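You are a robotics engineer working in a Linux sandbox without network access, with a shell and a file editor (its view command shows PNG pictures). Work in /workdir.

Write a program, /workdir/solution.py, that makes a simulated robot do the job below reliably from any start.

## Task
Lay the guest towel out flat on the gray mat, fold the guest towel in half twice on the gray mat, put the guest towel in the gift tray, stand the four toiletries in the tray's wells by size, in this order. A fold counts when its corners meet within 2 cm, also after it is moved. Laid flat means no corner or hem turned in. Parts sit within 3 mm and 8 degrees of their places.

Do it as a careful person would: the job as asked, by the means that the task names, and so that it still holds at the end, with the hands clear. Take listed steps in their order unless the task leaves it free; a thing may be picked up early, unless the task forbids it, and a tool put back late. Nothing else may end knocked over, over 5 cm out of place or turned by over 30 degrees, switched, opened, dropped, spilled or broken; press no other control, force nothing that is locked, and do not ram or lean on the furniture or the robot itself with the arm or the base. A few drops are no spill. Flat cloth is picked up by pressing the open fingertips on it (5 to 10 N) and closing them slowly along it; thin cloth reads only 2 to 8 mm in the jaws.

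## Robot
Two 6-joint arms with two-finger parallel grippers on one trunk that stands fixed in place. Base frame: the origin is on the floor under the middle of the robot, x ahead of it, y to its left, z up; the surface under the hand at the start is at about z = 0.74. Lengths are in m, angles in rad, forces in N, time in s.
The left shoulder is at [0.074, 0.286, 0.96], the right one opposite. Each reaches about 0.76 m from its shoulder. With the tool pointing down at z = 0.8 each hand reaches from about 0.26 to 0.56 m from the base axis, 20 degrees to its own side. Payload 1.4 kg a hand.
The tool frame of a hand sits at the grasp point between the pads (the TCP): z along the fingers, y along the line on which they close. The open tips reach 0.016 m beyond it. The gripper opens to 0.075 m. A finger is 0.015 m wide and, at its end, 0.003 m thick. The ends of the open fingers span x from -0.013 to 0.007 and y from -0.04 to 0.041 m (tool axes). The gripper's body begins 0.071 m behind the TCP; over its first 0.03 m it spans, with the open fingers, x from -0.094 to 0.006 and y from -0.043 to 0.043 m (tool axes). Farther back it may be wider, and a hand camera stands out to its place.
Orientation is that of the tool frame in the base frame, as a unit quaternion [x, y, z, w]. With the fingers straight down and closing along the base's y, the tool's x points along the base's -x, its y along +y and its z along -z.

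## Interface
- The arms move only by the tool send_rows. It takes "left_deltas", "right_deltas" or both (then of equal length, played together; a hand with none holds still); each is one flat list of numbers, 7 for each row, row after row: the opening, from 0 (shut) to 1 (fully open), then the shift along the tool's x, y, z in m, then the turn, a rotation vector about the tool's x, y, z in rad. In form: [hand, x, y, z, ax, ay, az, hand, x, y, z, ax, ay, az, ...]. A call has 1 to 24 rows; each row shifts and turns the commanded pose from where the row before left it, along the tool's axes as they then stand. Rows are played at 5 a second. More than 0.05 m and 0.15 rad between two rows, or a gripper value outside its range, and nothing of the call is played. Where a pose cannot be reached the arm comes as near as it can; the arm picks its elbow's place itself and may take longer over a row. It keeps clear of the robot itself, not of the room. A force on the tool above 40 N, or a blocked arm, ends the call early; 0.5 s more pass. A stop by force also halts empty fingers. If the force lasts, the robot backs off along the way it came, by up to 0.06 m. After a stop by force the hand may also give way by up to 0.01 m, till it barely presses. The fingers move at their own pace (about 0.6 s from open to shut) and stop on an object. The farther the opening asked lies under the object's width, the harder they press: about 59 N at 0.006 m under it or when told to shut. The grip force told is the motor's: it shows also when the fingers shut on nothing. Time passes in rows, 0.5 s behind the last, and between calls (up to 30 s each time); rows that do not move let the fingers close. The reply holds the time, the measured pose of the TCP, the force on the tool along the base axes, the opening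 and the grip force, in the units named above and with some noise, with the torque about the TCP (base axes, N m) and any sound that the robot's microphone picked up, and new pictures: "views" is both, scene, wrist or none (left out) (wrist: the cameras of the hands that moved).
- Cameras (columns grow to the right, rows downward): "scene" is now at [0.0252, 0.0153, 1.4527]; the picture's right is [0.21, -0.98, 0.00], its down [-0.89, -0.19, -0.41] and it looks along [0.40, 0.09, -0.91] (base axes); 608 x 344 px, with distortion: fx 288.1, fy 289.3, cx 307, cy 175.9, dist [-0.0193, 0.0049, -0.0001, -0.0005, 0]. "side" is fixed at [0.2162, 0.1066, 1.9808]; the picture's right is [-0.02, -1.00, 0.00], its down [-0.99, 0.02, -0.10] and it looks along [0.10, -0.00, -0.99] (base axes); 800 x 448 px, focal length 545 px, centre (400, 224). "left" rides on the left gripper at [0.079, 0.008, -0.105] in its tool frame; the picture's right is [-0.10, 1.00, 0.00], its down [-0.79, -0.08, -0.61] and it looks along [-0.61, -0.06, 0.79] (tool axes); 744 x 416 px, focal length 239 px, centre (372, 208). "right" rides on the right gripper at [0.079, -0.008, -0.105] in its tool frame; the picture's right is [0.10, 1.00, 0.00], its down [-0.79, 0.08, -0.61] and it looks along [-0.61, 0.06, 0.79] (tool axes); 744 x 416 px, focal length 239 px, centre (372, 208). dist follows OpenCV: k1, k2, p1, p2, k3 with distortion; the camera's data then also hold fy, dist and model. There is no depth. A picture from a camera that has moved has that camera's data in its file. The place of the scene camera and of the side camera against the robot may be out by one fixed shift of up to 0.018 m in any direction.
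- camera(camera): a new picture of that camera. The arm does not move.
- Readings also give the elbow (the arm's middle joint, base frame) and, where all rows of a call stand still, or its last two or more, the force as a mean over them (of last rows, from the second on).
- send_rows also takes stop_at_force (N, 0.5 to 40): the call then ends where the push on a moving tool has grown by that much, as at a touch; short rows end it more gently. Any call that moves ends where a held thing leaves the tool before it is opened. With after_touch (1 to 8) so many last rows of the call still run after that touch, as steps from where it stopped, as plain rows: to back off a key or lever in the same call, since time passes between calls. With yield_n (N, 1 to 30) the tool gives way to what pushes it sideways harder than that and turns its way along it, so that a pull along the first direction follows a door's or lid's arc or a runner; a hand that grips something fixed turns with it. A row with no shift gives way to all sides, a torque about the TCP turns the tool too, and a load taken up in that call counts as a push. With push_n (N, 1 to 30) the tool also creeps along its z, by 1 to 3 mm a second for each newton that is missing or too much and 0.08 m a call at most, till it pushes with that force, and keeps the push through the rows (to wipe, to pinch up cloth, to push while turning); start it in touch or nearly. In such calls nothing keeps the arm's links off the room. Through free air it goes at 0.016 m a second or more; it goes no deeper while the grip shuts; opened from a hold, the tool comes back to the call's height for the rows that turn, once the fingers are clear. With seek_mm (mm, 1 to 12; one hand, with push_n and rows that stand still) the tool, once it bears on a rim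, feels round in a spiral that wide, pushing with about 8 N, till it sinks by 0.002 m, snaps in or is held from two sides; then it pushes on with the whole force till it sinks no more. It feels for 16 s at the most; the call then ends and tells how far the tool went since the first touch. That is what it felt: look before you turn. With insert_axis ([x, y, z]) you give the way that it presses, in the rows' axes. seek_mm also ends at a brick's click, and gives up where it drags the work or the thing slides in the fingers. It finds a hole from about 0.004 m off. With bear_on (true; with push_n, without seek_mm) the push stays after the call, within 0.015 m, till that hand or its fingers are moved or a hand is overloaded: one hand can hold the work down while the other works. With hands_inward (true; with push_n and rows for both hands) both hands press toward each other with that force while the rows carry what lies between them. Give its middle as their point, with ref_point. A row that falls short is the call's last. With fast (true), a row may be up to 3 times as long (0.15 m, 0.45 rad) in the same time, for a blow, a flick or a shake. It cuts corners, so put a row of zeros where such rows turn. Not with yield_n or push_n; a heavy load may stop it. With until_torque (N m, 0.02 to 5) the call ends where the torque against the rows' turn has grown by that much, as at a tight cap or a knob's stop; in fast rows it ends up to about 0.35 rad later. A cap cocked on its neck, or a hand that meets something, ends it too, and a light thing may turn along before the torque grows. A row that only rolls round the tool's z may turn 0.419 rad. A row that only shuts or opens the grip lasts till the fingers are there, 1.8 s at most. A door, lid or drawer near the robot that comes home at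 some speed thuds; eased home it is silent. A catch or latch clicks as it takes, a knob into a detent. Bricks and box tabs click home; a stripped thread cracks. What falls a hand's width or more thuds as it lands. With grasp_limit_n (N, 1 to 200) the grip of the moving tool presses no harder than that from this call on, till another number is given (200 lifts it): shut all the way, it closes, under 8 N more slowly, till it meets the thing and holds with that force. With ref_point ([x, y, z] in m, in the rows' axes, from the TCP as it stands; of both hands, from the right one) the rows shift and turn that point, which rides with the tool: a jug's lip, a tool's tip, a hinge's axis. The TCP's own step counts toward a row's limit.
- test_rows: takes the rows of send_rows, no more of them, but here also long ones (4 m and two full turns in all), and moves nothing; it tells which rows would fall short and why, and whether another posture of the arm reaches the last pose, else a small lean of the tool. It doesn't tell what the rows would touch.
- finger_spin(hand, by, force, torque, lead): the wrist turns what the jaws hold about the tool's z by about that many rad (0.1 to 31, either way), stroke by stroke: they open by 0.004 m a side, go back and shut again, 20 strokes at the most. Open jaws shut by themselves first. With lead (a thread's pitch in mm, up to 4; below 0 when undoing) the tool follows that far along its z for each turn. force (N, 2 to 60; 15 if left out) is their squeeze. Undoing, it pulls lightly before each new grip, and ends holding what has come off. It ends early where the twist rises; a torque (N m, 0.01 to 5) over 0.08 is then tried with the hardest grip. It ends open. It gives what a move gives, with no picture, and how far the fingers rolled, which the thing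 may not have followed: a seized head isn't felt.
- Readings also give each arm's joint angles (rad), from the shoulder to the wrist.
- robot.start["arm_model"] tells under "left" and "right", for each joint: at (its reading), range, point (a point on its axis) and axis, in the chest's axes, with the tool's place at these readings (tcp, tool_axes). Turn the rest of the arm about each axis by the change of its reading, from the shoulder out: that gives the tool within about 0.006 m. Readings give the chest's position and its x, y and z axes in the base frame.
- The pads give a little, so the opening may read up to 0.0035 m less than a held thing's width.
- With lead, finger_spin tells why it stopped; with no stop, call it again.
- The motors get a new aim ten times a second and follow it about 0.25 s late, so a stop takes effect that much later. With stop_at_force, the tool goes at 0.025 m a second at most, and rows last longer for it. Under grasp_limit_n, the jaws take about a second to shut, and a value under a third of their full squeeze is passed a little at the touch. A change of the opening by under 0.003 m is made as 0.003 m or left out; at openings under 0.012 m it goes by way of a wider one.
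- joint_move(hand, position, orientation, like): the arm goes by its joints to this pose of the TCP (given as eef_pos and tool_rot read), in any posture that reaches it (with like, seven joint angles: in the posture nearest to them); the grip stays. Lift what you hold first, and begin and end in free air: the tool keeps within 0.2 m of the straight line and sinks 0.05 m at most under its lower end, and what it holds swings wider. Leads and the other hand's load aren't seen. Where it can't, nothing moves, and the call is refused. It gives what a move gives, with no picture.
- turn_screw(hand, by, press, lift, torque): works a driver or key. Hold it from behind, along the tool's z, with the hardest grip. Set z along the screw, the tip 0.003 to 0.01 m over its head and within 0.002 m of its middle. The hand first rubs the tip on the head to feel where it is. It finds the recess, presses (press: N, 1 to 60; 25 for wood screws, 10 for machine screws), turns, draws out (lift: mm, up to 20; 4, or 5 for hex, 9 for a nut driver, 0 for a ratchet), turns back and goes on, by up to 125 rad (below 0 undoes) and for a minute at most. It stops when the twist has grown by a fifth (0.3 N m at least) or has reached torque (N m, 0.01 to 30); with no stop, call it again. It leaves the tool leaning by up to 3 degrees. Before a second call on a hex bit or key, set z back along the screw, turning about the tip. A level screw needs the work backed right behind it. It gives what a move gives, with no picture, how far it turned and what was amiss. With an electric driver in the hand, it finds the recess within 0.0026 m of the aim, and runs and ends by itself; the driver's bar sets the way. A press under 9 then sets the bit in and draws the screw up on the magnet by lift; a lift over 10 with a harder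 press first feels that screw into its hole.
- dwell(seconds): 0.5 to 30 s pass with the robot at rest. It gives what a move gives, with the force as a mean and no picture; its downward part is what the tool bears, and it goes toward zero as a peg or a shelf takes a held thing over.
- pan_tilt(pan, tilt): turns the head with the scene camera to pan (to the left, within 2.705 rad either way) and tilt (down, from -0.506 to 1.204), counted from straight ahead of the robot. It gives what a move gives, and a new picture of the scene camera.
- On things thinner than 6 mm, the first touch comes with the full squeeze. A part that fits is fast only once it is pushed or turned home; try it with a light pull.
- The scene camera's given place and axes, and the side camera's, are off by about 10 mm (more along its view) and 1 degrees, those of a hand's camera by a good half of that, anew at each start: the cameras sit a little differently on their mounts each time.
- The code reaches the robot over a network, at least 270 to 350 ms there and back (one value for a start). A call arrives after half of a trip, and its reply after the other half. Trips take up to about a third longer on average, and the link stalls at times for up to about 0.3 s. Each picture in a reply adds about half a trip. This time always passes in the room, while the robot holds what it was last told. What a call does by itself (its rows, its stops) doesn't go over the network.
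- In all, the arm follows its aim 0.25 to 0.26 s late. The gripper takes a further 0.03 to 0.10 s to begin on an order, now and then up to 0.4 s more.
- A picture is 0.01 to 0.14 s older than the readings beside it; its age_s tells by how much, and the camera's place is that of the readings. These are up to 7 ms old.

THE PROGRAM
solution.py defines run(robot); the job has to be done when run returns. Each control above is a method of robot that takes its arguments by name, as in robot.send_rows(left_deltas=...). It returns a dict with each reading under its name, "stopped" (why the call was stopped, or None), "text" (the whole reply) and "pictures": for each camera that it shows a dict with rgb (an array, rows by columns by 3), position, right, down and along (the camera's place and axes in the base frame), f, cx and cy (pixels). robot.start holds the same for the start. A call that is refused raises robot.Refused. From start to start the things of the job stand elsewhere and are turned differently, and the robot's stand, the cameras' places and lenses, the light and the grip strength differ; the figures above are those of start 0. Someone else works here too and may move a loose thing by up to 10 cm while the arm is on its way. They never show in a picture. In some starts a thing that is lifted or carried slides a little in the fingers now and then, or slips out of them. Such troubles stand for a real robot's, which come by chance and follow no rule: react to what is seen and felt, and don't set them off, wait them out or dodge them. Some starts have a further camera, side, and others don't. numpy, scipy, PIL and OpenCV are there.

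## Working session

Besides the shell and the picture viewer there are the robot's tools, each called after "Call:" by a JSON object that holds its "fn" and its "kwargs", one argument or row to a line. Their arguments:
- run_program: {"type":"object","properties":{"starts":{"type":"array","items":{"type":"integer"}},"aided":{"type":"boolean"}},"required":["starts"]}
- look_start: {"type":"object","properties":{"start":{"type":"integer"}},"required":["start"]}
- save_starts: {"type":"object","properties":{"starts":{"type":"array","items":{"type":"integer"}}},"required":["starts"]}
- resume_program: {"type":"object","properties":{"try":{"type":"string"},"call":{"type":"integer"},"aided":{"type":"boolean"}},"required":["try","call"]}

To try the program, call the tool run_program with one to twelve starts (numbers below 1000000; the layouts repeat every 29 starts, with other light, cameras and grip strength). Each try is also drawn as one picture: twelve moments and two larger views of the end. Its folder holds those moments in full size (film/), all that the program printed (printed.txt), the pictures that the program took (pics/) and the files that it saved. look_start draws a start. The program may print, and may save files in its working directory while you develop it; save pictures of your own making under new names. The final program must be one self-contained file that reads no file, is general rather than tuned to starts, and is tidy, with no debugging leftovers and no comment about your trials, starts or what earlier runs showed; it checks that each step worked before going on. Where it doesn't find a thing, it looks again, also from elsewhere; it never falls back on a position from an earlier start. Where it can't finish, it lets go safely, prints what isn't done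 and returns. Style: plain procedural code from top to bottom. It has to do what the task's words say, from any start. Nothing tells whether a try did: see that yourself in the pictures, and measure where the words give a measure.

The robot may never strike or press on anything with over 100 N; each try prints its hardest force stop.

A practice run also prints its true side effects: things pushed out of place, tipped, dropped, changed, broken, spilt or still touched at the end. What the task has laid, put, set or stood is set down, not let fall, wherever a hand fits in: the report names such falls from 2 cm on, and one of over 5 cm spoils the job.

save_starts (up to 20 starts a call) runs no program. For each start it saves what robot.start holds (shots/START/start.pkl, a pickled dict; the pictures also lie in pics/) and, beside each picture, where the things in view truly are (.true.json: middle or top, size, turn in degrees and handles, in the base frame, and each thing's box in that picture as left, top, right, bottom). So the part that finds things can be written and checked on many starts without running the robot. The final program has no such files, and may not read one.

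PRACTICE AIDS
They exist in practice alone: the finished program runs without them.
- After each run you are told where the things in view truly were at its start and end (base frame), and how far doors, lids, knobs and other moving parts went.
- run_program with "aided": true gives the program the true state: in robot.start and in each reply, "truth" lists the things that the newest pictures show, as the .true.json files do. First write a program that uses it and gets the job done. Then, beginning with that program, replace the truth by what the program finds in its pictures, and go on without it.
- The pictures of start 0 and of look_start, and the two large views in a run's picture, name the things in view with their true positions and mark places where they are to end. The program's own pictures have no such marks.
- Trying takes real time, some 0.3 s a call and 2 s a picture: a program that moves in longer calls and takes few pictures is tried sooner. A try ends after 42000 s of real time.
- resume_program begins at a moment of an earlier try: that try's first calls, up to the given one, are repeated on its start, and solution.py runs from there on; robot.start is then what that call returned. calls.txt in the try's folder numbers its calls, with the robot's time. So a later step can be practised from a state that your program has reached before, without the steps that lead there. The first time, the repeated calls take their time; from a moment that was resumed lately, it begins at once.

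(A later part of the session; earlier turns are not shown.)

```bash
cd /workdir; cat src/a_base.py src/b_move.py src/c_see.py
```

```text
import re

import numpy as np
import cv2
from scipy import ndimage
from scipy.spatial import cKDTree
from scipy.spatial.transform import Rotation

HANDS = ("left", "right")
SIDE = {"left": 1.0, "right": -1.0}
UP = np.array([0.0, 0.0, 1.0])
JAW = 0.075
TIP = 0.016
TABLE = 0.74

state = {}


def unit(v):
    v = np.asarray(v, float)
    return v / np.maximum(np.linalg.norm(v, axis=-1, keepdims=True), 1e-12)


def length(v):
    return np.linalg.norm(v, axis=-1)


def turn(vector):
    return cv2.Rodrigues(np.asarray(vector, float))[0]


def turn_vector(matrix):
    return Rotation.from_matrix(matrix).as_rotvec()


def wrap(angle, period=2 * np.pi):
    return (angle + period / 2) % period - period / 2


def heading(v):
    return float(np.arctan2(v[1], v[0]))


def ray(angle):
    return np.stack([np.cos(angle), np.sin(angle)], -1)


def left_of(v):
    return np.asarray(v)[..., 1::-1] * [-1, 1]


def at(xy, z):
    xy = np.asarray(xy, float)[..., :2]
    return np.concatenate([xy, np.zeros_like(xy[..., :1]) + np.asarray(z)[..., None]], -1)


# ---------------------------------------------------------------- the arms

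LOW = np.array([-2.58, -1.535, 0.035, -1.535, 0.035, -2.059])
HIGH = np.array([3.02, 2.059, 3.054, 1.535, 3.106, 2.059])
UPPER_ARM, FOREARM, CROOK = 0.264, np.hypot(0.245, 0.06), np.arctan2(0.06, 0.245)
WRIST = np.array([-0.044, 0.0, -0.1664])


def arm_base(hand):
    return np.array([0.06, 0.3 * SIDE[hand]])


def bearing(hand, p):
    return heading(np.asarray(p)[:2] - arm_base(hand))


def tool_axes(yaw, tilt=0.0, toward=0.0):
    """Fingers down, turned by yaw, then leaned so that they point toward a heading."""
    lean = turn(np.array([np.sin(toward), -np.cos(toward), 0.0]) * tilt)
    return lean @ turn(UP * yaw) @ np.diag([-1.0, 1.0, -1.0])


def joint_angles(hand, p, R):
    """Joint angles for tool poses (any leading shape), and the arm's spare length."""
    wrist = p + R @ WRIST
    d = wrist[..., :2] - arm_base(hand)
    azimuth = np.arctan2(d[..., 1], d[..., 0])
    out = at(ray(azimuth), 0.0)
    across = at(left_of(out), 0.0)
    z = R[..., 2]
    pitch = np.arctan2((z * out).sum(-1), z[..., 2]) % (2 * np.pi)
    hinge = out * np.cos(pitch)[..., None] - UP * np.sin(pitch)[..., None]
    swing = np.arcsin(np.clip((z * across).sum(-1), -1, 1))
    roll = np.arctan2(-(hinge * R[..., 1]).sum(-1), (hinge * R[..., 0]).sum(-1))
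    r = length(d) - 0.02 - 0.074 * np.sin(pitch)
    h = wrist[..., 2] - 0.96 - 0.074 * np.cos(pitch)
    span = np.hypot(r, h)
    bend = np.arccos(np.clip((span ** 2 - UPPER_ARM ** 2 - FOREARM ** 2) / (2 * UPPER_ARM * FOREARM), -1, 1))
    shoulder = np.arctan2(r, h) - np.arctan2(FOREARM * np.sin(bend), UPPER_ARM + FOREARM * np.cos(bend))
    elbow = bend + CROOK
    s = SIDE[hand]
    q = np.stack([-s * azimuth, shoulder, elbow, pitch - shoulder - elbow, np.pi / 2 + s * swing, -s * roll], -1)
    return q, UPPER_ARM + FOREARM - span


def reach_margin(hand, p, R):
    """How far inside its limits the arm is at these poses, in rad; below zero is out of reach."""
    q, spare = joint_angles(hand, p, R)
    return np.minimum(np.minimum(q - LOW, HIGH - q).min(-1), spare * 10)


def joint_lines(hand, p, R):
    """Each joint's axis, a point on it, and the lever at which the hand's weight bends it."""
    q = joint_angles(hand, p, R)[0]
    out = at(ray(-SIDE[hand] * q[0]), 0.0)
    across = at(left_of(out), 0.0)
    pitches = np.array([np.pi / 2, q[1], q[1] + q[2] - CROOK, q[1:4].sum(), q[1:4].sum() + np.pi / 2])
    links = np.outer(np.sin(pitches), out) + np.outer(np.cos(pitches), UP)
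    points = at(arm_base(hand), 0.96) + np.cumsum(links * [[0.02], [UPPER_ARM], [FOREARM], [0.074], [0]], 0)
    points = np.vstack([at(arm_base(hand), 0.96), points])
    levers = (points[5] + 0.05 * R[:, 2] - points) @ out * [0, 1, 1, 1, 0, 0]
    return [UP, across, across, across, links[4], R[:, 2]], points, levers


def true_pose(hand, p, R, error=None, lines=None):
    """Where the tool really is at a reading; error holds six joint offsets, a sag and a shift."""
    error = state["error"][hand] if error is None else error
    axes, points, levers = lines or joint_lines(hand, p, R)
    for k in range(5, -1, -1):
        bent = turn(axes[k] * (error[k] + error[6] * levers[k]))
        p, R = points[k] + bent @ (p - points[k]), bent @ R
    return p + error[7:10], R


def reading_for(hand, p, R):
    """The reading at which the tool really is at this pose."""
    read_p, read_R = p, R
    for _ in range(4):
        got_p, got_R = true_pose(hand, read_p, read_R)
        read_p, read_R = read_p + p - got_p, turn(turn_vector(R @ got_R.T)) @ read_R
    return read_p, read_R


# ---------------------------------------------------------------- moving

def reading(hand, reply=None):
    reply = reply or state["reply"]
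    return np.array(reply[hand + "_eef_pos"]), Rotation.from_quat(reply[hand + "_tool_rot"]).as_matrix()


def measured(hand):
    return true_pose(hand, *reading(hand))


def fingertip(hand):
    p, R = measured(hand)
    return p + R[:, 2] * TIP


def grip_width(hand):
    return state["reply"][hand + "_grip_width"]


def begin(robot):
    state.clear()
    state.update(robot=robot, reply=robot.start, head=np.zeros(6), cast={}, solids={}, things={})
    state["error"] = {h: np.zeros(13) for h in HANDS}
    state["mount"] = {h: np.zeros(3) for h in HANDS}
    state["sent"] = {h: reading(h) for h in HANDS}
    state["aim"] = {h: reading(h) for h in HANDS}
    state["jaw"] = {h: min(grip_width(h), JAW) for h in HANDS}


def step(p=None, R=None, jaw=None, rows=1):
    """One leg of a path; what is left out stays as it was."""
    return p, R, jaw, rows


def move(paths, speed=0.045, views=None, **options):
    """Play paths of equally many legs, one for each hand that moves; speed is in m a row.

    Returns whether they were played to their end."""
    fast = speed > 0.045
    spin = 0.33 if fast else 0.125
    poses = {h: [(*state["aim"][h], state["jaw"][h])] for h in paths}
    for legs in zip(*paths.values()):
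        ends, count = {}, 1
        for hand, (p, R, jaw, rows) in zip(paths, legs):
            p0, R0, jaw0 = poses[hand][-1]
            shift = np.zeros(3) if p is None else np.asarray(p, float) - p0
            twist = np.zeros(3) if R is None else turn_vector(R0.T @ R)
            ends[hand] = shift, twist, 0.0 if jaw is None else jaw - jaw0
            count = max(count, rows, int(np.ceil(max(length(shift) / speed, length(twist) / spin) - 1e-6)))
        for hand, (shift, twist, widen) in ends.items():
            p0, R0, jaw0 = poses[hand][-1]
            poses[hand] += [(p0 + shift * t, R0 @ turn(twist * t), jaw0 + widen * t)
                            for t in np.arange(1, count + 1) / count]
    total, first, misses = len(next(iter(poses.values()))) - 1, 0, 0
    while first < total:
        last = min(first + 24, total)
        call, sent = dict(options), {}
        for hand, track in poses.items():
            rows, sent[hand] = [], [state["sent"][hand]]
            for before, (p, R, jaw) in zip(track[first:last], track[first + 1:last + 1]):
                p0, R0 = sent[hand][-1]
                still = length(p - before[0]) < 1e-9 and np.abs(R - before[1]).max() < 1e-9
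                p1, R1 = (p0, R0) if still else reading_for(hand, p, R)
                shift, twist = R0.T @ (p1 - p0), turn_vector(R0.T @ R1) * (not still)
                scale = 1 / max(1, length(shift) / (0.149 if fast else 0.0495), length(twist) / (0.44 if fast else 0.148))
                rows += [np.clip(jaw / JAW, 0, 1), *shift * scale, *twist * scale]
                sent[hand].append((p0 + R0 @ shift * scale, R0 @ turn(twist * scale)))
            call[hand + "_deltas"] = [float(v) for v in rows]
        if fast:
            call["fast"] = True
        if views and last == total:
            call["views"] = views
        reply = state["reply"] = state["robot"].send_rows(**call)
        short = {h: int(row) for h, row in re.findall(r"(left|right) hand out of reach.*?row (\d+)", reply["text"])}
        played = min(short.values(), default=last - first)
        for hand, track in poses.items():
            state["sent"][hand] = sent[hand][played]
            state["aim"][hand], state["jaw"][hand] = track[first + played][:2], track[first + played][2]
            p, R = reading(hand)
            astray = length(p - sent[hand][played][0]) > (0.05 if state["jaw"][hand] == 0 else 0.03)
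            if reply["stopped"] or hand in short or "push_n" in options or astray:
                row = np.argmin([length(q - p) + 0.1 * length(turn_vector(R.T @ Q)) - 1e-6 * k
                                 for k, (q, Q) in enumerate(sent[hand])])
                state["sent"][hand] = p, R if hand in short or reply["stopped"] else sent[hand][row][1]
                state["aim"][hand] = true_pose(hand, *state["sent"][hand])
                if reply["stopped"]:
                    state["jaw"][hand] = track[first + max(row, 1)][2]
        first, misses = first + max(played, 1), misses + bool(short)
        if reply["stopped"] or misses > 8:
            return False
    return all(length(state["aim"][h][0] - track[-1][0]) < 0.015 for h, track in poses.items()) or not short


def correct(goals, views=None, gain=1.0):
    """Aim the soft arms past their goals (position and axes) by what they miss.

    Each joint comes to rest from the same side every time, so that its friction repeats."""
    paths = {}
    for hand, (p, R) in goals.items():
        (now_p, now_R), (aim_p, aim_R) = measured(hand), state["aim"][hand]
        shift, twist = p - now_p, turn_vector(R @ now_R.T)
        aim_p = aim_p + shift * min(gain, 0.04 / max(length(shift), 1e-9))
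        aim_R = turn(twist * min(0.8 * gain, 0.15 / max(length(twist), 1e-9))) @ aim_R
        back = true_pose(hand, aim_p, aim_R, np.array([1, -1, -1, 1, -1, 1, 0, 0, 0, 0]) * 0.012)
        paths[hand] = [step(*back, rows=2), step(), step(aim_p, aim_R, rows=2), step(rows=3)]
    return move(paths, views=views)


def settle(goals, within=0.002, tries=2):
    for _ in range(tries):
        off = {h: (p, R) for h, (p, R) in goals.items()
               if length(p - measured(h)[0]) > within or length(turn_vector(R @ measured(h)[1].T)) > 0.025}
        if not off or not correct(off):
            break

# ---------------------------------------------------------------- cameras

LIGHT, WARM, TRAY = range(3)
FINGER = np.array([[0.007, 0, 0.016], [-0.007, 0, 0.016], [0.007, 0.003, 0.016], [-0.007, 0.003, 0.016],
                   [0.003, 0.009, -0.007], [0.014, 0, -0.066], [0.01, 0.024, -0.066],
                   [-0.06, 0, -0.058], [-0.05, 0.024, -0.066]])
NEAR_TIP = np.array([0.007, 0.0, 0.015])


def picture(name, reply=None):
    """A picture with its camera's data, as the robot tells them."""
    reply = reply or state["reply"]
    shown = reply["pictures"][name]
    view = dict(name=name, rgb=shown["rgb"], dist=shown.get("dist"),
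                f=np.array([shown["f"], shown.get("fy", shown["f"])]), c=np.array([shown["cx"], shown["cy"]]) - 0.5)
    p, R = np.array(shown["position"], float), np.column_stack([shown["right"], shown["down"], shown["along"]])
    if name in HANDS:
        tool_p, tool_R = view["reading"] = reading(name, reply)
        view.update(lines=joint_lines(name, tool_p, tool_R), jaw=reply[name + "_grip_width"])
        p, R = tool_R.T @ (p - tool_p), tool_R.T @ R
    view["told"] = p, R
    return placed(view)


def placed(view, error=None):
    """The picture with its camera put where it really is."""
    name, (p, R) = view["name"], view["told"]
    if name not in HANDS:
        error = state["head"] if error is None else error
        return {**view, "p": p + error[3:], "R": turn(error[:3]) @ R}
    error = state["error"][name] if error is None else error
    tool_p, tool_R = true_pose(name, *view["reading"], error, view["lines"])
    askew = turn(error[10:])
    p = NEAR_TIP + askew @ (p + state["mount"][name] - NEAR_TIP)
    return {**view, "p": tool_p + tool_R @ p, "R": tool_R @ askew @ R, "tool": (tool_p, tool_R)}


def nudged(view, change):
    """The picture with its camera, and its hand, turned about the camera and shifted."""
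    askew = turn(change[:3])
    moved = {**view, "p": view["p"] + change[3:], "R": askew @ view["R"]}
    if "tool" in view:
        moved["tool"] = moved["p"] + askew @ (view["tool"][0] - view["p"]), askew @ view["tool"][1]
    return moved


def look(name):
    """A new picture, with its colours worked out."""
    state["reply"] = {**state["reply"], **state["robot"].camera(camera=name)}
    return seen(name)


def seen(name, reply=None):
    return with_colours(picture(name, reply))


def distort(view, xy):
    if view["dist"] is None:
        return xy
    k1, k2, p1, p2, k3 = view["dist"]
    x, y = xy[..., 0], xy[..., 1]
    r = np.minimum(x * x + y * y, 4.0)
    gain = 1 + r * (k1 + r * (k2 + r * k3))
    return np.stack([x * gain + 2 * p1 * x * y + p2 * (r + 2 * x * x),
                     y * gain + 2 * p2 * x * y + p1 * (r + 2 * y * y)], -1)


def project(view, points):
    local = (np.asarray(points) - view["p"]) @ view["R"]
    return distort(view, local[..., :2] / np.maximum(local[..., 2:], 1e-3)) * view["f"] + view["c"]


def rays(view, pixels):
    shown = (np.asarray(pixels, float) - view["c"]) / view["f"]
    xy = shown
    for _ in range(4):
        xy = xy + shown - distort(view, xy)
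    return np.concatenate([xy, np.ones_like(xy[..., :1])], -1) @ view["R"].T


def on_level(view, pixels, z):
    d = rays(view, pixels)
    return view["p"] + d * (z - view["p"][2]) / np.minimum(d[..., 2:], -1e-3)


def sample(image, pixels, outside=0.0):
    """The image's values at these pixels (any leading shape)."""
    return ndimage.map_coordinates(image, [pixels[..., 1], pixels[..., 0]], output=np.float32, order=1, cval=outside)


def covered(view, points):
    """The pixels that the hull of these points covers."""
    mask = np.zeros(view["rgb"].shape[:2], np.uint8)
    pixels = np.round(np.clip(project(view, points), -5000, 5000)).astype(np.int32)
    cv2.fillConvexPoly(mask, cv2.convexHull(pixels.reshape(-1, 2)), 1)
    return mask > 0


def grown(mask, pixels):
    disc = cv2.getStructuringElement(cv2.MORPH_ELLIPSE, (2 * abs(pixels) + 1,) * 2)
    return (cv2.dilate if pixels > 0 else cv2.erode)(mask.astype(np.uint8), disc) > 0


def finger_points(jaw, side):
    return (FINGER + [0, jaw / 2, 0]) * [1, side, 1]


def ramp(value, low, high):
    return np.clip((value - low) / (high - low), 0, 1)


def with_colours(view):
    """Add lightness, red and yellow tint (zero on the mat), and what the camera's own hand hides."""
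    level = np.log(cv2.GaussianBlur(view["rgb"].astype(np.float32), (0, 0), 0.7) + 6)
    light, red, yellow = level.mean(2), level[..., 0] - level[..., 1], level[..., 1] - level[..., 2]
    gray = (np.hypot(red, yellow) < 0.17) & (light >= np.median(light))
    guess = (np.median(red[gray]), np.median(yellow[gray])) if gray.any() else (0.0, 0.0)
    cast = state["cast"].get(view["name"], guess)
    red, yellow = red - cast[0], yellow - cast[1]
    hidden = np.zeros(light.shape, bool)
    if view["name"] in HANDS:
        p, R = view["tool"]
        body = np.array([[0.006, y, z] for y in (-0.05, 0.05) for z in (-0.058, -0.11)])
        for part in (finger_points(view["jaw"], 1), finger_points(view["jaw"], -1), body):
            hidden |= covered(view, p + part @ R.T)
        hidden = grown(hidden, 4)
    brown = ramp(red, 0.06, 0.16) * ramp(1.1 * red - yellow, -0.02, 0.06) * ramp(yellow, -0.02, 0.04)
    maps = [light, 1.5 * np.clip(yellow, 0, 0.6), cv2.GaussianBlur(brown, (0, 0), 0.7)]
    return {**view, "light": light, "red": red, "yellow": yellow, "cast": cast, "hidden": hidden, "maps": maps}


def fingertip_pixels(rgb):
    value = cv2.GaussianBlur(rgb.astype(np.float32), (0, 0), 0.7).max(2)
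    tips = []
    for x0, x1 in ((255, 365), (380, 490)):
        part = value[130:260, x0:x1]
        dark, light = np.percentile(part, [8, 80])
        labels, _ = ndimage.label(part < dark + min(0.45 * (light - dark), 35))
        foot = labels[-1][labels[-1] > 0]
        if not len(foot):
            return None
        ys, xs = np.nonzero(labels == np.bincount(foot).argmax())
        if ys.min() < 4:
            return None
        x = xs[ys <= ys.min() + 2].mean()
        line = ys.min() + np.linspace(-4, 4, 81)
        column = ndimage.map_coordinates(part, [line, np.full(81, x)], order=1)
        tips.append((x + x0, line[np.argmax(column < (column[0] + column[-1]) / 2)] + 130))
    return np.array(tips)


def mount_error(view):
    """How far a hand camera sits off its told place, as the open fingertips show it, or None."""
    pixels = fingertip_pixels(view["rgb"])
    if pixels is None:
        return None
    p, R = view["told"]
    d = rays({**view, "R": R}, pixels)
    span = np.array([0.0, view["jaw"] + 0.0032, 0.0])
    depth = np.linalg.lstsq(np.column_stack([-d[0], d[1]]), span, rcond=None)[0]
    error = NEAR_TIP - p - depth @ d / 2
    return error if length(depth[1] * d[1] - depth[0] * d[0] - span) < 0.002 and length(error) < 0.035 else None


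# ---------------------------------------------------------------- fitting outlines

def edge(points, tangents, falling, channel, shown=True):
    """Points of an outline; the picture's channel falls across it toward `falling`."""
    rows = np.zeros((len(points), 11))
    rows[:, :3], rows[:, 3:6], rows[:, 6:9], rows[:, 9], rows[:, 10] = points, tangents, falling, channel, shown
    return rows


def straight_edge(a, b, falling, channel, shown=True, count=24):
    return edge(a + np.outer(np.linspace(0.03, 0.97, count), b - a), unit(b - a), falling, channel, shown)


def find_edges(view, rows, window):
    """Look across an outline for the picture's edges: pixels, normals, offsets, trust and whether in view."""
    pixels = project(view, rows[:, :3])
    normals = unit(left_of(project(view, rows[:, :3] + 1e-3 * rows[:, 3:6]) - pixels))
    normals *= np.sign(((project(view, rows[:, :3] + 1e-3 * rows[:, 6:9]) - pixels) * normals).sum(1))[:, None]
    along = np.arange(-window - 3, window + 3.1, 0.5)
    track = pixels[:, None] + normals[:, None] * along[:, None]
    blocked = sample(view["hidden"], track, 1.0) > 0
    profile = np.zeros(blocked.shape, np.float32)
    for channel in np.unique(rows[:, 9]).astype(int):
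        profile[rows[:, 9] == channel] = sample(view["maps"][channel], track[rows[:, 9] == channel])
    blur = 1.5 + window / 8
    fall = -2.5 * blur * ndimage.gaussian_filter1d(profile, blur, axis=1, order=1)
    fall[ndimage.maximum_filter1d(blocked, int(5 * blur), axis=1)] = 0
    score = np.minimum(fall, 0.5 + 0.1 * fall) * np.exp(-0.7 * (along / window) ** 2)
    score[(fall < np.roll(fall, 1, 1)) | (fall < np.roll(fall, -1, 1))] = -1
    best = np.argmax(score[:, 4:-4], 1) + 4
    before, peak, after = (fall[np.arange(len(rows)), best + k] for k in (-1, 0, 1))
    offsets = along[best] + np.clip(0.25 * (before - after) / np.minimum(before - 2 * peak + after, -1e-6), -1, 1)
    in_view = rows[:, 10] * ~blocked[:, len(along) // 2] * ((rows[:, :3] - view["p"]) @ view["R"][:, 2] > 0.03)
    return pixels, normals, offsets, ramp(peak, 0.08, 0.3) * in_view, in_view


def fit_outlines(sights, x, spread, windows, centre=None):
    """Fit parameters to pictures. A sight is (outline, indices it depends on); outline(x) gives (view, edge rows).

    Returns the parameters, and for each sight how many points are in view and how many lie on an edge."""
    x = np.array(x, float)
    centre = x.copy() if centre is None else centre
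    for window in windows:
        slopes, offsets, trust, counts = [], [], [], []
        for outline, used in sights:
            view, rows = outline(x)
            pixels, normals, offset, weight, in_view = find_edges(view, rows, window)
            slope = np.zeros((len(rows), len(x)))
            for k in used:
                near_view, near_rows = outline(x + 1e-5 * (np.arange(len(x)) == k))
                slope[:, k] = ((project(near_view, near_rows[:, :3]) - pixels) * normals).sum(1) / 1e-5
            slopes.append(slope * (weight > 0)[:, None])
            offsets.append(offset)
            trust.append(weight)
            counts.append((in_view.sum(), (weight * (np.abs(offset) < 1.5)).sum()))
        J, offset, weight = np.vstack(slopes), np.concatenate(offsets), np.concatenate(trust)
        prior = np.diag((max(window / 2, 1.5) / np.asarray(spread)) ** 2)
        change = np.zeros(len(x))
        for scale in (1.0, 0.6, 0.4, 0.3):
            w = weight / (1 + ((offset - J @ change) / (scale * window)) ** 2) ** 2
            change = np.linalg.solve(J.T @ (J * w[:, None]) + prior, J.T @ (w * offset) - prior @ (x - centre))
        x += change
    return x, np.array(counts)
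```

```bash
cd /workdir; cat src/f_hand.py src/g_towel.py
```

```text
# ---------------------------------------------------------------- room for the hands

PLATE_EDGE, PLATE_TOP, PLATE_HALF = 0.16, 0.875, 0.45
SAFE, ROLL = 0.875, 1.95
EASES = np.stack(np.meshgrid([0, 0.12, -0.12, 0.25, -0.25, 0.45, -0.45, 0.7, -0.7], np.arange(-18, 19) * 0.08,
                             np.arange(-18, 19) * 0.08), -1).reshape(-1, 3)


def grip_axes(angles):
    """Tool axes from yaw, cant (the fingers lean along their closing line) and tilt (they lean toward the yaw)."""
    return Rotation.from_euler("ZXY", np.asarray(angles, float) * [1, 1, -1] + [0, 0, np.pi]).as_matrix()


def grip_angles(R):
    yaw, cant, rest = Rotation.from_matrix(R).as_euler("ZXY")
    return np.array([yaw, cant, wrap(np.pi - rest)])


def box_points(low, high, count):
    grid = np.stack(np.meshgrid(*[np.linspace(a, b, n) for a, b, n in zip(low, high, count)], indexing="ij"), -1)
    return grid[((grid == low) | (grid == high)).any(-1)]


def hand_points(hand, jaw):
    """Points on the fingers, the gripper's body, the camera and the wrist, in the tool frame."""
    along = np.linspace(0.15, 1, 6)[:, None, None]
    base = box_points([-0.06, 0, -0.06], [0.013, 0.024, -0.06], (4, 2, 1))
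    tip = np.column_stack([np.interp(base[:, 0], [-0.06, 0.013], [-0.007, 0.007]), base[:, 1] / 8, np.full(len(base), TIP)])
    finger = (tip + along * (base - tip)).reshape(-1, 3) + [0, jaw / 2, 0]
    camera = box_points([-0.012] * 3, [0.012] * 3, (2, 2, 2)) @ turn([0, 0.66, 0])
    camera = np.vstack([camera, np.outer([0.3, 0.6], [-0.09, 0, 0.02])]) + [0.088, 0.009 * SIDE[hand], -0.116]
    ring = at(ray(np.arange(8) * np.pi / 4) * 0.04, 0.0) + WRIST * [1, 1, 0]
    return np.vstack([finger, finger * [1, -1, 1], box_points([-0.1, -0.058, -0.105], [0.012, 0.058, -0.062], (5, 5, 2)),
                      camera, ring - UP * 0.13, ring - UP * 0.17, ring - UP * 0.21])


def clearance(points, without=()):
    """How far points are from the table, the robot's plate and all that stands on the table."""
    x, z = points[..., 0], points[..., 2]
    gap = np.minimum(z - MAT_TOP, np.maximum(x - PLATE_EDGE, np.maximum(z - PLATE_TOP, np.abs(points[..., 1]) - PLATE_HALF)))
    for name, (pose, half, rounding, top) in state["solids"].items():
        low = z < top + 0.02
        if name not in without and low.any():
            beside = box_distance(in_frame(points[low], pose), half) - rounding
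            gap[low] = np.minimum(gap[low], np.maximum(beside, z[low] - top))
    return gap


def shortfall(hand, tips, axes, jaw=0.0, without=()):
    """By how much fingertip poses miss the arm's reach or the room that the hand needs; zero where they don't."""
    places = tips - axes[..., 2] * TIP
    lack = np.maximum(1 - reach_margin(hand, places, axes) / 0.09, 0)
    tried = np.argsort(lack, kind="stable")[:np.clip((lack == 0).sum(), 12, 300)]
    points = hand_points(hand, jaw)
    room = clearance(places[tried, None] + points @ axes[tried].transpose(0, 2, 1), without)
    lack += 20
    lack[tried] += np.maximum(np.minimum(0.007, (TIP - points[:, 2]) * 0.1) - room, 0).max(-1) / 0.005 - 20
    return np.where(lack < 1e-9, 0.0, lack)


def cheapest(options, cost, lack_of):
    """The cheapest option that lacks nothing, and its cost; failing that, the nearest one, at a cost above 10."""
    best = None, np.inf
    for part in filter(len, np.split(np.argsort(cost), [1, 40, 300, 1200, 4000])):
        lack = lack_of(options[part])
        price = np.where(lack > 0, 10 + lack + 0.1 * cost[part], cost[part])
        if price.min() < best[1]:
            best = options[part[price.argmin()]], price.min()
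        if best[1] < 10:
            break
    return best


def eased(hand, tip, wish, jaw=0.0, without=()):
    """The angles nearest to the wished ones that reach and room allow at a fingertip place, and their cost."""
    yaw = bearing(hand, tip) + np.clip(wrap(wish[0] - bearing(hand, tip)), -ROLL, ROLL)
    options = np.array([yaw, wish[1], wish[2]]) + EASES
    cost = length(EASES * [1.2, 0.45, 1]) + 5 * (np.abs(options[:, 1]) > 1.45)
    return cheapest(options, cost, lambda angles: shortfall(hand, tip, grip_axes(angles), jaw, without))


def tip_step(tip, R, jaw=None, rows=1):
    return step(np.asarray(tip) - R[:, 2] * TIP, R, jaw, rows)


def air_step(hand, tip, wish, jaw=None, rows=1):
    angles = eased(hand, tip, wish, state["jaw"][hand] if jaw is None else jaw)[0]
    return tip_step(tip, grip_axes(angles), jaw, rows)


def aimed_tip(hand):
    p, R = state["aim"][hand]
    return p + R[:, 2] * TIP


def unwound(hand, tip, angles):
    """The angles with the yaw as the wrist has to turn to it."""
    return np.array([bearing(hand, tip) + wrap(angles[0] - bearing(hand, tip)), angles[1], angles[2]])


def aimed_angles(hand):
    return unwound(hand, aimed_tip(hand), grip_angles(state["aim"][hand][1]))


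def sweep(hand, start, end, count):
    """Evenly spaced places from one to another that keep round the arm's own base."""
    run = np.linspace(0, 1, count + 1)
    turned, out = (a + (b - a) * run for a, b in zip(*[(bearing(hand, p), length(p[:2] - arm_base(hand))) for p in (start, end)]))
    return at(arm_base(hand) + ray(turned) * out[:, None], start[2] + (end[2] - start[2]) * run)


def way(hand, tip, wish, jaw=None):
    """A path over everything on the table to a fingertip place."""
    start, first, last = aimed_tip(hand), aimed_angles(hand), unwound(hand, tip, wish)
    near = length(tip[:2] - start[:2]) < 0.04 and abs(last[0] - first[0]) < 0.3
    places = sweep(hand, *(at(p, max(p[2], 0 if near else SAFE)) for p in (start, tip)), 4)
    path = [air_step(hand, place, first + (last - first) * k / 4, jaw if k == 4 else None) for k, place in enumerate(places)]
    return path + [air_step(hand, tip, wish, jaw)]


def travel(goals, jaw=None, views=None):
    """Take hands to their goals (fingertip place and wished angles) by way of a safe height."""
    rest = [step(rows=3 if views else 1)]
    there = move({h: way(h, np.asarray(tip, float), wish, jaw) + rest for h, (tip, wish) in goals.items()}, 0.09, views)
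    for hand in goals:
        (p, R), (sent_p, sent_R) = reading(hand), state["sent"][hand]
        if length(p - sent_p) > 0.014 or length(turn_vector(R @ sent_R.T)) > 0.05:
            state["sent"][hand], state["aim"][hand] = (p, R), measured(hand)
    return there


def park(hands):
    away = [h for h in hands if length(state["aim"][h][0] - PARK[h][0]) > 0.03]
    return not away or travel({h: (PARK[h][0] - UP * TIP, grip_angles(PARK[h][1])) for h in away}, JAW)

# ---------------------------------------------------------------- seeing the towel

LONG, SHORT, CLOTH_TOP = 0.376, 0.258, 0.745


def cloth(view):
    glare = (view["rgb"][..., 2] > 245) * (view["yellow"] < -0.04)
    return ramp(np.maximum(-view["yellow"], 2.6 * view["red"] * glare), 0.12, 0.22) * (view["red"] > -0.05) * ~view["hidden"]


def outline(view, centre, size, cell, z=CLOTH_TOP):
    """The rim of the largest patch of cloth around a place, anticlockwise, and which of its points are really seen."""
    grid = plan_grid(cell, centre - size, centre + size)
    pixels = project(view, at(grid, z))
    mask = grown(grown(sample(cloth(view), pixels) > 0.5, 1), -1)
    rims = cv2.findContours(mask.astype(np.uint8), cv2.RETR_EXTERNAL, cv2.CHAIN_APPROX_NONE)[0]
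    rim = max(rims, key=cv2.contourArea)[:, 0, ::-1] if rims else []
    if len(rim) * cell < 0.08:
        return None, None
    blind = sample(view["hidden"], pixels, 1.0) > 0
    blind[[0, -1]] = blind[:, [0, -1]] = True
    points, shown = grid[rim[:, 0], rim[:, 1]], ~grown(blind, 3)[rim[:, 0], rim[:, 1]]
    run = np.append(0, np.cumsum(length(np.roll(points, -1, 0) - points)))
    even = np.searchsorted(run, np.arange(0, run[-1], 0.002)) % len(points)
    points, shown = points[even], shown[even]
    return (points, shown) if area(points) > 0 else (points[::-1], shown[::-1])


def area(rim):
    return 0.5 * (left_of(rim) * np.roll(rim, -1, 0)).sum()


def tips(rim, shown):
    """The rim's pointed places: where, their angle, and which way the rim runs on from them and back."""
    span = min(16, len(rim) // 5)
    ahead, behind = unit(np.roll(rim, -span, 0) - rim), unit(np.roll(rim, span, 0) - rim)
    angle = np.arctan2((left_of(ahead) * behind).sum(1), (ahead * behind).sum(1)) % (2 * np.pi)
    sharpest = (angle == ndimage.minimum_filter1d(angle, span, mode="wrap")) & (angle < 2.3) & shown
    found = []
    for k in np.nonzero(sharpest)[0]:
        around = np.roll(rim, span + 2 - k, 0)[:2 * span + 5]
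        on, back = unit(around[-3:].mean(0) - around[span + 5:span + 8].mean(0)), unit(around[:3].mean(0) - around[span - 3:span].mean(0))
        nose = around[span - 3:span + 8]
        found.append(dict(at=nose[np.argmin(nose @ (on + back))], angle=angle[k], index=k, on=on, back=back))
    return found


def towel_outline(z=CLOTH_TOP):
    return outline(look("scene"), state["mat"][:2], 0.6, 0.002, z)


def drift(view, rim, spot, size, z=CLOTH_TOP):
    """How far a hand camera sees the cloth around a spot shifted from this rim; None where they don't match."""
    near, shown = outline(view, spot, size + 0.03, 0.0015, z)
    near = [] if near is None else near[shown & (length(near - spot) < size)]
    if len(near) < 15:
        return None
    tree, shift = cKDTree(np.vstack([rim, (rim + np.roll(rim, 1, 0)) / 2])), np.zeros(2)
    for cell, blur in ((0.003, 0.005), (0.0005, 0.003)):
        shifts = shift + plan_grid(cell, [-6 * cell] * 2, [6.5 * cell] * 2).reshape(-1, 2)
        match = np.exp(-0.5 * (tree.query(near - shifts[:, None])[0] / blur) ** 2).mean(1)
        shift = shifts[np.argmax(match - (length(shifts) / 0.05) ** 2)]
    return shift if match.max() > 0.35 else None


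def bow(rim, a, b):
    """How far the rim strays from the straight line between two of its points."""
    first, last = (np.argmin(length(rim - p)) for p in (a, b))
    between = np.roll(rim, -first, 0)[:(last - first) % len(rim) + 1]
    return np.abs((between - a) @ left_of(unit(b - a))).max()


def corners_of(rim):
    """Where the sides of a four-sided rim meet: near left, near right, far right, far left."""
    angle = wrap(np.radians(cv2.minAreaRect(rim.astype(np.float32))[2]), np.pi / 2)
    corners = []
    for k in np.argmax(rim @ ray(angle + np.pi * np.array([0.75, 1.25, 1.75, 0.25])).T, 0):
        around = np.roll(rim, -k, 0)
        sides = [cv2.fitLine(part.astype(np.float32), cv2.DIST_L2, 0, 1e-4, 1e-4)[:, 0] for part in (around[7:35], around[-34:-6])]
        normals = np.array([left_of(side[:2]) for side in sides])
        square = abs(np.linalg.det(normals)) > 0.7
        corners.append(np.linalg.solve(normals, [n @ side[2:] for n, side in zip(normals, sides)]) if square else rim[k])
    return np.array(corners, float)


def unevenness(rim, shown, size):
    """How far the rim is from a rectangle of this size (ahead, sideways); 1 is the limit."""
    corners = corners_of(rim)
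    after = np.roll(corners, -1, 0)
    sides = length(after - corners) - np.tile(size[::-1] - 0.007, 2)
    diagonals = length(corners[:2] - corners[2:]) - length(size - 0.007)
    cut = cKDTree(rim).query(corners)[0]
    bows = [bow(rim, a, b) for a, b in zip(corners, after)]
    return np.array([np.abs(sides).max() / 0.015, np.abs(diagonals).max() / 0.018, cut.max() / 0.0088, max(bows) / 0.016, 2.0 * (~shown).any()])


def corner_near(view, guess, ahead, outward):
    """Where a hand camera sees the corner that points ahead and outward, near a guess; None if it doesn't."""
    rim, shown = outline(view, guess, 0.09, 0.0015)
    if rim is None or not shown.any():
        return None
    a, b = ((rim[shown] - guess) @ np.column_stack([ahead, outward])).T
    tip = np.argmax(a + 0.6 * b)
    hem = a[(np.abs(b - b[tip] + 0.025) < 0.017) & (np.abs(a - a[tip]) < 0.012)]
    side = b[(np.abs(a - a[tip] + 0.017) < 0.01) & (np.abs(b - b[tip]) < 0.01)]
    return guess + ahead * np.median(hem) + outward * np.median(side) if min(len(hem), len(side)) > 3 else None


def width_near(view, spot, ahead, sideways):
    """How wide a hand camera sees the cloth from back to front, in a band that lies sideways of a spot; None if it doesn't."""
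    rim, shown = outline(view, spot, 0.15, 0.0015)
    if rim is None:
        return None
    a, b = ((rim[shown] - spot) @ np.column_stack([ahead, sideways])).T
    far, near = (a[(b > 0) & (b < 0.04) & (a * sign > 0)] for sign in (1, -1))
    return np.median(far) - np.median(near) if min(len(far), len(near)) > 3 else None
```

```bash
cd /workdir; cat src/h_cloth.py
```

```text
# ---------------------------------------------------------------- gripping cloth

DEPTH, INSET, LAYER = 0.026, 0.02, 0.0036
TURNS = np.stack(np.meshgrid(np.linspace(-1, 1, 9), np.arange(-18, 19) * 0.05, [0, 0.2, 0.45]), -1).reshape(-1, 3)


def clamp(edge_at, inward, side, depth=DEPTH, layers=1, play=0.3):
    """A grip on an edge: one fingertip pins the cloth, on this side of the yaw, and the other scoops the edge up."""
    rise = LAYER * layers
    return dict(spot=edge_at + inward * depth, inward=inward, side=side, depth=depth, layers=layers, rise=rise, floor=MAT_TOP,
                yaw=heading(inward) - side * np.pi / 2, tilt=0.0, play=play, kind="clamp", jaw=min(depth + 0.01 + 0.6 * rise, JAW))


def landing(edge_at, inward, side, depth=DEPTH, layers=1, floor=MAT_TOP, play=0.3):
    """A grip as it sets its edge down: only the pinning fingertip touches."""
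    return {**clamp(edge_at, inward, side, depth, layers, play), "floor": floor, "kind": "landing"}


def nip(spot, inward, side, jaw, layers, floor=MAT_TOP):
    """A grip from above: both fingertips draw the cloth up into a ridge."""
    return {**clamp(spot, inward, side, 0.0, layers, 0.1), "floor": floor, "kind": "nip", "jaw": jaw}


def clamp_pose(grip, jaw, yaw, tilt, lean):
    """The fingertips' middle and the hand's angles when a grip has closed to this opening."""
    jaw *= grip["kind"] != "nip"
    cant = {"landing": -0.12, "nip": 0.0, "clamp": np.arcsin(grip["rise"] / max(jaw, 0.008 + 1.1 * grip["rise"]))}[grip["kind"]] - lean
    place = grip["spot"] - grip["side"] * left_of(ray(yaw)) * jaw * np.cos(cant)[..., None] / 2
    height = grip["floor"] + grip["rise"] - jaw * np.sin(cant) / 2 + 0.005 * np.abs(np.sin(tilt))
    return at(place, height), np.stack([yaw, grip["side"] * cant, tilt], -1)


def clamp_step(grip, jaw, shift, rows=1):
    tip, angles = clamp_pose(grip, max(jaw, 0.004 + grip["rise"]), *grip["turn"])
    return tip_step(tip + shift, grip_axes(angles), jaw, rows)


def fit_turn(hand, grip):
    """Choose the yaw, tilt and lean that reach and room allow for a grip; returns their cost."""
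    def lack_of(turns):
        lack = 0.0
        for jaw in (grip["jaw"], 0.004 + grip["rise"]):
            tip, angles = clamp_pose(grip, jaw, *turns.T)
            axes = grip_axes(angles)
            pressed = tip - axes[..., 2] * TIP - UP * 0.006
            lack = lack + shortfall(hand, tip, axes, jaw) + np.maximum(0.5 - reach_margin(hand, pressed, axes) / 0.09, 0)
        return lack
    changes = TURNS[(TURNS[:, 2] == 0) | (grip["kind"] == "landing")] * [grip["play"], 1, 1] - [0, grip["tilt"], 0]
    options = changes + [grip["yaw"], grip["tilt"], 0]
    grip["turn"], cost = cheapest(options, length(changes * [2, 1, 0.8]), lack_of)
    return cost


def holding(hand):
    return state["jaw"][hand] == 0 and grip_width(hand) > 0.0018


def press(hand, force, jaw=None):
    """Let the fingertips sink till they bear on what is under them, and open or close them along it."""
    down = {"insert_axis": (-state["aim"][hand][1][2]).tolist()} if abs(aimed_angles(hand)[2]) > 0.15 else {}
    move({hand: [step(jaw=jaw, rows=9)]}, push_n=force, views=DEV_VIEWS if jaw is not None else None, **down)


def take(hand, grip, rim):
    """Grip the cloth where it lies as the rim tells, with a second try; returns whether the hand holds it."""
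    fit_turn(hand, grip)
    for _ in range(2):
        tip, angles = clamp_pose(grip, grip["jaw"], *grip["turn"])
        if not travel({hand: (tip + UP * 0.06, angles)}, JAW, "wrist"):
            return False
        shift = drift(seen(hand), rim, grip["spot"], 0.22 if grip["kind"] == "nip" else 0.06 + 0.015 * grip["layers"], MAT_TOP + 0.004 * grip["layers"])
        log("drift", hand, shift, grip["turn"], grip["spot"])
        if shift is None:
            return False
        over = clamp_step(grip, grip["jaw"], at(shift, 0.007 + 0.002 * grip["layers"]), 3)
        if not move({hand: [over]}):
            return False
        settle({hand: over[:2]}, 0.002, 2)
        press(hand, 8.0 if grip["kind"] == "nip" else 6.5)
        log("down", hand, fingertip(hand) - tip - at(shift, 0.0), grip_angles(measured(hand)[1]), state["reply"][hand + "_ft_force"])
        if grip["kind"] == "nip":
            press(hand, 8.0, 0.0)
        else:
            sunk = aimed_tip(hand) - tip + at(-0.008 * ray(angles[0]) * np.sin(angles[2]), 0.001 - 0.002 * ramp(length(tip[:2] - arm_base(hand)), 0.22, 0.32))
            move({hand: [clamp_step(grip, jaw, sunk) for jaw in np.arange(grip["jaw"], 0.0085 + grip["rise"], -0.004)]})
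            move({hand: [clamp_step(grip, 0.0, sunk + UP * 0.0003 * k) for k in range(4)]}, views=DEV_VIEWS)
        log("closed", hand, fingertip(hand) - clamp_pose(grip, 0.004 + grip["rise"], *grip["turn"])[0] - at(shift, 0.0), grip_width(hand), state["reply"][hand + "_ft_force"])
        if holding(hand):
            grip["spot"] = grip["spot"] + shift
            return True
    return False


def carry(tracks, speed=0.035, views=None):
    """Lead gripping hands along their tracks (fingertip place and wished angles); returns whether they still hold."""
    moved = move({h: [air_step(h, tip, wish) for tip, wish in track] for h, track in tracks.items()}, speed, views)
    return moved and all(holding(h) for h in tracks)


def hover(grip, back, height, cant):
    """A track's stop over a grip's place, so far toward the cloth's body, with the fingers leaning that way."""
    yaw, tilt, lean = grip["turn"]
    return at(grip["spot"] + grip["inward"] * back, grip["floor"] + height), (yaw, grip["side"] * (cant - 1.5 * lean), tilt)


def laying(grip, hang, drag):
    """The track that brushes hanging cloth down, so that it lies flat behind its edge when that has come to a grip's place."""
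    stops = [(hang + drag + 0.01, hang + 0.04, 0.15), (hang + drag - 0.025, hang, 0.25),
             (hang + drag - 0.08, hang - 0.045, 0.3), (0.025, 0.028 + grip["rise"], 0.3)]
    return [hover(grip, *stop) for stop in stops]


def steady_tilt(hand, grip, track_of):
    """Give a grip the tilt that also serves the track that goes with it; returns what the two cost."""
    fit_turn(hand, grip)
    grip["tilt"] = grip["turn"][1]
    for tip, (yaw, cant, _) in track_of(grip):
        grip["tilt"] = eased(hand, tip, (yaw, cant, grip["tilt"]), 0.008)[0][2]
    cost = fit_turn(hand, grip)
    return cost + 0.5 * abs(grip["turn"][1]) + max(eased(hand, tip, wish, 0.008)[1] for tip, wish in track_of(grip))


def set_down(grips, brush=0.0):
    """Pin the held edges at these places, let them unroll, brush over them so far, and lift the hands off."""
    over = {h: clamp_step(grip, 0.0, UP * 0.012, 2) for h, grip in grips.items()}
    move({h: [leg] for h, leg in over.items()})
    settle({h: leg[:2] for h, leg in over.items()})
    paths = {}
    for hand, grip in grips.items():
        log("set", hand, measured(hand)[0] - over[hand][0], grip["spot"], grip["turn"])
        off = state["aim"][hand][0] - over[hand][0] - UP * 0.002
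        paths[hand] = [clamp_step(grip, 0.0, off, 3)]
        paths[hand] += [clamp_step(grip, jaw, off) for jaw in np.linspace(0.008 + grip["rise"], grip["jaw"], 8)]
        paths[hand] += [clamp_step(grip, grip["jaw"], off + UP * z, 2) for z in (0.0, 0.008)]
        tip, angles = clamp_pose(grip, grip["jaw"], *grip["turn"])
        tip = tip + off - at(grip["inward"] * brush, 0.0)
        paths[hand] += [air_step(hand, tip + UP * z, angles, grip["jaw"], rows) for z, rows in ((0.008, 1 + int(brush / 0.01)), (0.025, 2), (0.07, 2))]
    if DEV_VIEWS and state.get("fine"):
        move({h: path[:1] for h, path in paths.items()}, views=DEV_VIEWS); tw("pinned")
        if grip["kind"] == "nip":
            press(hand, 6.5); press(hand, 6.5, grip["jaw"]); tw("opened")
        else:
            move({h: path[1:10] for h, path in paths.items()}, views=DEV_VIEWS); tw("opened")
        paths = {h: path[10:] for h, path in paths.items()}
    move(paths, views=DEV_VIEWS if state.get("fine") else None)
    if state.get("fine"): tw("lifted")


def let_go():
    """Lower whatever cloth the hands hold onto the mat, and open them."""
    for hand in HANDS:
        tip, angles = aimed_tip(hand), aimed_angles(hand)
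        if holding(hand) and tip[2] > 0.8:
            low = at(from_frame([0.08, SIDE[hand] * 0.13], state["place"]), 0.77)
            carry({hand: [(at(low, tip[2]), angles), (low, angles * [1, 0, 0])]})
    for hand in HANDS:
        if state["jaw"][hand] == 0:
            move({hand: [air_step(hand, aimed_tip(hand) + UP * z, aimed_angles(hand), 0.04, 3) for z in (0.0, 0.06)]})


# ---------------------------------------------------------------- laying the towel flat

def hem_clamp(place, hand):
    return clamp(from_frame([0.0, SIDE[hand] * (LONG / 2 - INSET)], place), ray(place[2]), -1)


def work_place():
    """Where the flat towel lies best for both hands: the middle of its near hem, and the heading across it."""
    mat, options = state["mat"], []
    near = max(0.014 - MAT[0], 0.255 - mat[0])
    for v in np.arange(-0.15, MAT[1] - LONG / 2 - 0.02, 0.01):
        place = np.append(from_frame([near, v], mat), mat[2])
        rim = from_frame(box_points([0, -LONG / 2, 0], [SHORT, LONG / 2, 0], (9, 9, 1))[:, :2], place)
        room = min(box_distance(in_frame(rim, pose), half).min() - rounding for pose, half, rounding, _ in state["solids"].values())
        if room > 0.025 and len(options) < 8:
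            far = mirrored(hem_clamp(place, "right"), from_frame([SHORT / 2 + 0.022, INSET + 0.01 - LONG / 2], place), DEPTH, 1)
            cost = fit_turn("right", hem_clamp(place, "right")) + fit_turn("right", far)
            cost += fit_turn("left", clamp(from_frame([0.09, -LONG / 2], place), left_of(ray(mat[2])), 1, 0.035, 2, 0.15))
            options.append((cost - 8 * min(room, 0.045) + 2 * v, place))
    log("place", [(round(float(c), 2), round(float(p[1]), 3)) for c, p in options])
    return min(options, key=lambda option: option[0])[1] if options else None


def corner_clamp(tip, onward, side, inset=INSET):
    """A grip on the hem that runs on from a tip, or on the one that runs back from it."""
    along = tip["on"] if onward else tip["back"]
    return {**clamp(tip["at"] + along * inset, left_of(along) * (1 if onward else -1), side, play=0.45), "inset": inset}


def free_corner(rim, shown):
    """A grip for the left hand on what looks most like a free corner."""
    options = []
    for tip in tips(rim, shown):
        for side in (1, -1):
            grip = corner_clamp(tip, False, side)
            looks = 0.8 * abs(tip["angle"] - 1.57) - 8 * length(tip["at"] - rim.mean(0)) + 3 * tip["at"][0]
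            options.append((looks + 0.3 * fit_turn("left", grip) + 0.3 * (side > 0), grip))
    cost, grip = min(options, key=lambda option: option[0], default=(np.inf, None))
    return grip if cost < 1.5 else None


def swing(grip, middle, low):
    """Open the heap by the held corner, which ends within the right hand's reach.

    Low, the corner peels the heap open over its far side; otherwise the towel is hung up and trailed out."""
    place = state["place"]
    for u in (0.1, 0.075, 0.05, 0.025):
        anchor = np.append(from_frame([u, 0.005 - LONG / 2], place), place[2] + 0.2)
        if fit_turn("right", clamp(from_frame([0.0, INSET], anchor), ray(place[2]), -1)) < 0.75:
            break
    end = landing(from_frame([INSET, 0.0], anchor), left_of(ray(anchor[2])), -grip["side"], play=0.9)
    log("anchor", anchor, fit_turn("left", end), end["turn"])
    start, first = aimed_tip("left")[:2], aimed_angles("left") * [1, 0, 0]
    last = unwound("left", end["spot"], [end["turn"][0], 0, 0])
    if low:
        out, over = middle[0] + 0.09, min(anchor[1], middle[1] - 0.3)
        stops = [((start + [out, start[1] - 0.03]) / 2, 0.075, 0.2), ([out, start[1] - 0.04], 0.1, 0.4),
                 ([out - 0.01, (start[1] + over) / 2 - 0.03], 0.1, 0.6), ([out - 0.04, over], 0.1, 0.8),
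                 (from_frame([0.07, 0.01], anchor), 0.07, 1.0)]
    else:
        top = from_frame([0.12, LONG / 2 + 0.06], place)
        stops = [(middle, 0.2, 0.2), ((middle + top) / 2, 0.33, 0.6), (top, 0.35, 1.0)]
        stops += [(top + (end["spot"] - top) * run, z, 1.0) for run, z in ((0.05, 0.33), (0.2, 0.28), (0.5, 0.17), (0.8, 0.07))]
    track = [(at(xy, CLOTH_TOP + z), first + (last - first) * turned) for xy, z, turned in [(start, 0.035, 0.0)] + stops]
    if not carry({"left": track + [hover(end, 0.01, 0.025, 0.2)]}, 0.03):
        return False
    set_down({"left": end})
    return True


def hem_pairs(rim, shown):
    """Pairs of the rim's tips, in the rim's order, each with a doubt that they end a long hem."""
    found, pairs = tips(rim, shown), []

    def run(a, b):
        return (b["index"] - a["index"]) % len(rim) * 0.002

    def short_hem(a, b):
        square = max(a["angle"], b["angle"]) < 1.95
        return square and 0.2 < length(b["at"] - a["at"]) < SHORT + 0.01 and 0.225 < run(a, b) < SHORT + 0.028 and bow(rim, a["at"], b["at"]) < 0.03
    for a in found:
        for b in found:
            chord = b["at"] - a["at"]
            if 0.14 < length(chord) < LONG + 0.07 and run(a, b) < 0.5 and not short_hem(a, b):
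                beside = any(short_hem(c, a) or short_hem(b, c) for c in found)
                doubt = 4 * sum(max(tip["angle"] - 1.85, 0) for tip in (a, b)) - 0.7 * beside
                doubt += (6 if beside else 20) * max(0.3 - run(a, b), 0) + 12 * max(run(a, b) - 0.41, 0) + 15 * max(length(chord) - LONG, 0)
                doubt += 4 * (1 - max(a["on"] @ unit(chord), -b["back"] @ unit(chord)))
                doubt += sum(2 * max(2 - c["angle"], 0) for c in found if 0 < run(a, c) < run(a, b))
                pairs.append((doubt, a, b))
    return sorted(pairs, key=lambda pair: pair[0])


def long_hem(rim, shown, far_doubt):
    """Grips for both hands on what looks like the corners of a long hem, or None."""
    pairs = [(doubt + far_doubt * (b["at"][1] > a["at"][1]), a, b) for doubt, a, b in hem_pairs(rim, shown)]
    for doubt, a, b in sorted(pairs, key=lambda pair: pair[0])[:4]:
        near = b["at"][1] < a["at"][1]
        clean = bow(rim, a["at"], b["at"]) < 0.025 and length(a["at"] - b["at"]) > LONG - 0.04
        grips = {}
        for hand, tip in (("right", b if near else a), ("left", a if near else b)):
            inset = 0.045 if clean and (tip["angle"] < 1.62 or hand == "right") else INSET
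            grips[hand] = corner_clamp(tip, tip is a, -1 if near else 1, inset)
        cost = sum(fit_turn(h, grip) for h, grip in grips.items())
        log("pair", true_pair(a["at"], b["at"]), round(doubt, 2), round(cost, 2), length(a["at"] - b["at"]), [g["inset"] for g in grips.values()], a["angle"], b["angle"])
        if doubt < 1.5 and cost < 10 and length(grips["left"]["spot"] - grips["right"]["spot"]) > 0.16:
            return grips
    return None


def spread(held):
    """With a long hem in both hands: hang the towel, and lay it down toward the robot."""
    place, hang, lifts = state["place"], SHORT - DEPTH, {}
    sideways = {h: SIDE[h] * (LONG / 2 - grip["inset"] - 0.001) for h, grip in held.items()}
    for hand, grip in held.items():
        start, first = aimed_tip(hand), aimed_angles(hand) * [1, 0, 1]
        top, wish = from_frame([0.1, sideways[hand] - SIDE[hand] * 0.004], place), np.array([place[2] + np.pi / 2, 0, first[2]])
        lifts[hand] = [(at(start[:2] + (top - start[:2]) * run - grip["inward"] * back, MAT_TOP + z), first + (wish - first) * run)
                       for run, back, z in ((0.0, 0.01, 0.025), (0.4, 0.035, 0.07), (0.8, 0.02, 0.18), (1, 0.0, 0.29))]
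    if not carry(lifts, 0.035, DEV_SCENE):
        return False
    tw("hung1")
    lacking = sideways["left"] - sideways["right"] - length(fingertip("left") - fingertip("right"))
    sideways["left"] -= lacking * (lacking > 0.016)
    grips = {h: landing(from_frame([0.0, sideways[h]], place), ray(place[2]), -1) for h in HANDS}
    for drag in (0.05, 0.035, 0.02, 0.005):
        costs = [steady_tilt(h, grip, lambda grip: laying(grip, hang, drag)) for h, grip in grips.items()]
        if max(costs) < 10:
            break
    log("spread", lacking, drag, costs, [g["turn"] for g in grips.values()])
    tracks = {h: laying(grip, hang, drag) for h, grip in grips.items()}
    if not carry({h: [((aimed_tip(h) + top) / 2, wish), (top, wish)] for h, ((top, wish), *_) in tracks.items()}, 0.035):
        return False
    move({h: [step(rows=3)] for h in HANDS})
    if not carry(tracks, 0.028):
        return False
    set_down(grips)
    return True


def lay_flat():
    """Open the towel out until it lies flat; returns its rim, or None."""
    spreads = swings = 0
    for _ in range(14):
        park(HANDS)
        rim, shown = towel_outline()
        if rim is None:
            continue
        tw("look")
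        uneven = unevenness(rim, shown, np.array([SHORT, LONG]))
        log("uneven", uneven)
        if uneven.max() < 1:
            return rim
        if dev_late(): return None
        grips = long_hem(rim, shown, 1.2 if swings == 1 and not spreads else 0.5) if swings and spreads < 3 else None
        if grips:
            done = all(take(h, grip, rim) for h, grip in grips.items()) and spread(grips)
            spreads += 1
        else:
            grip = free_corner(rim, shown)
            done = grip and take("left", grip, rim) and swing(grip, rim.mean(0), not swings)
            spreads, swings = 0, swings + bool(done)
        if not done:
            log("MISS")
            let_go()
    return None
```

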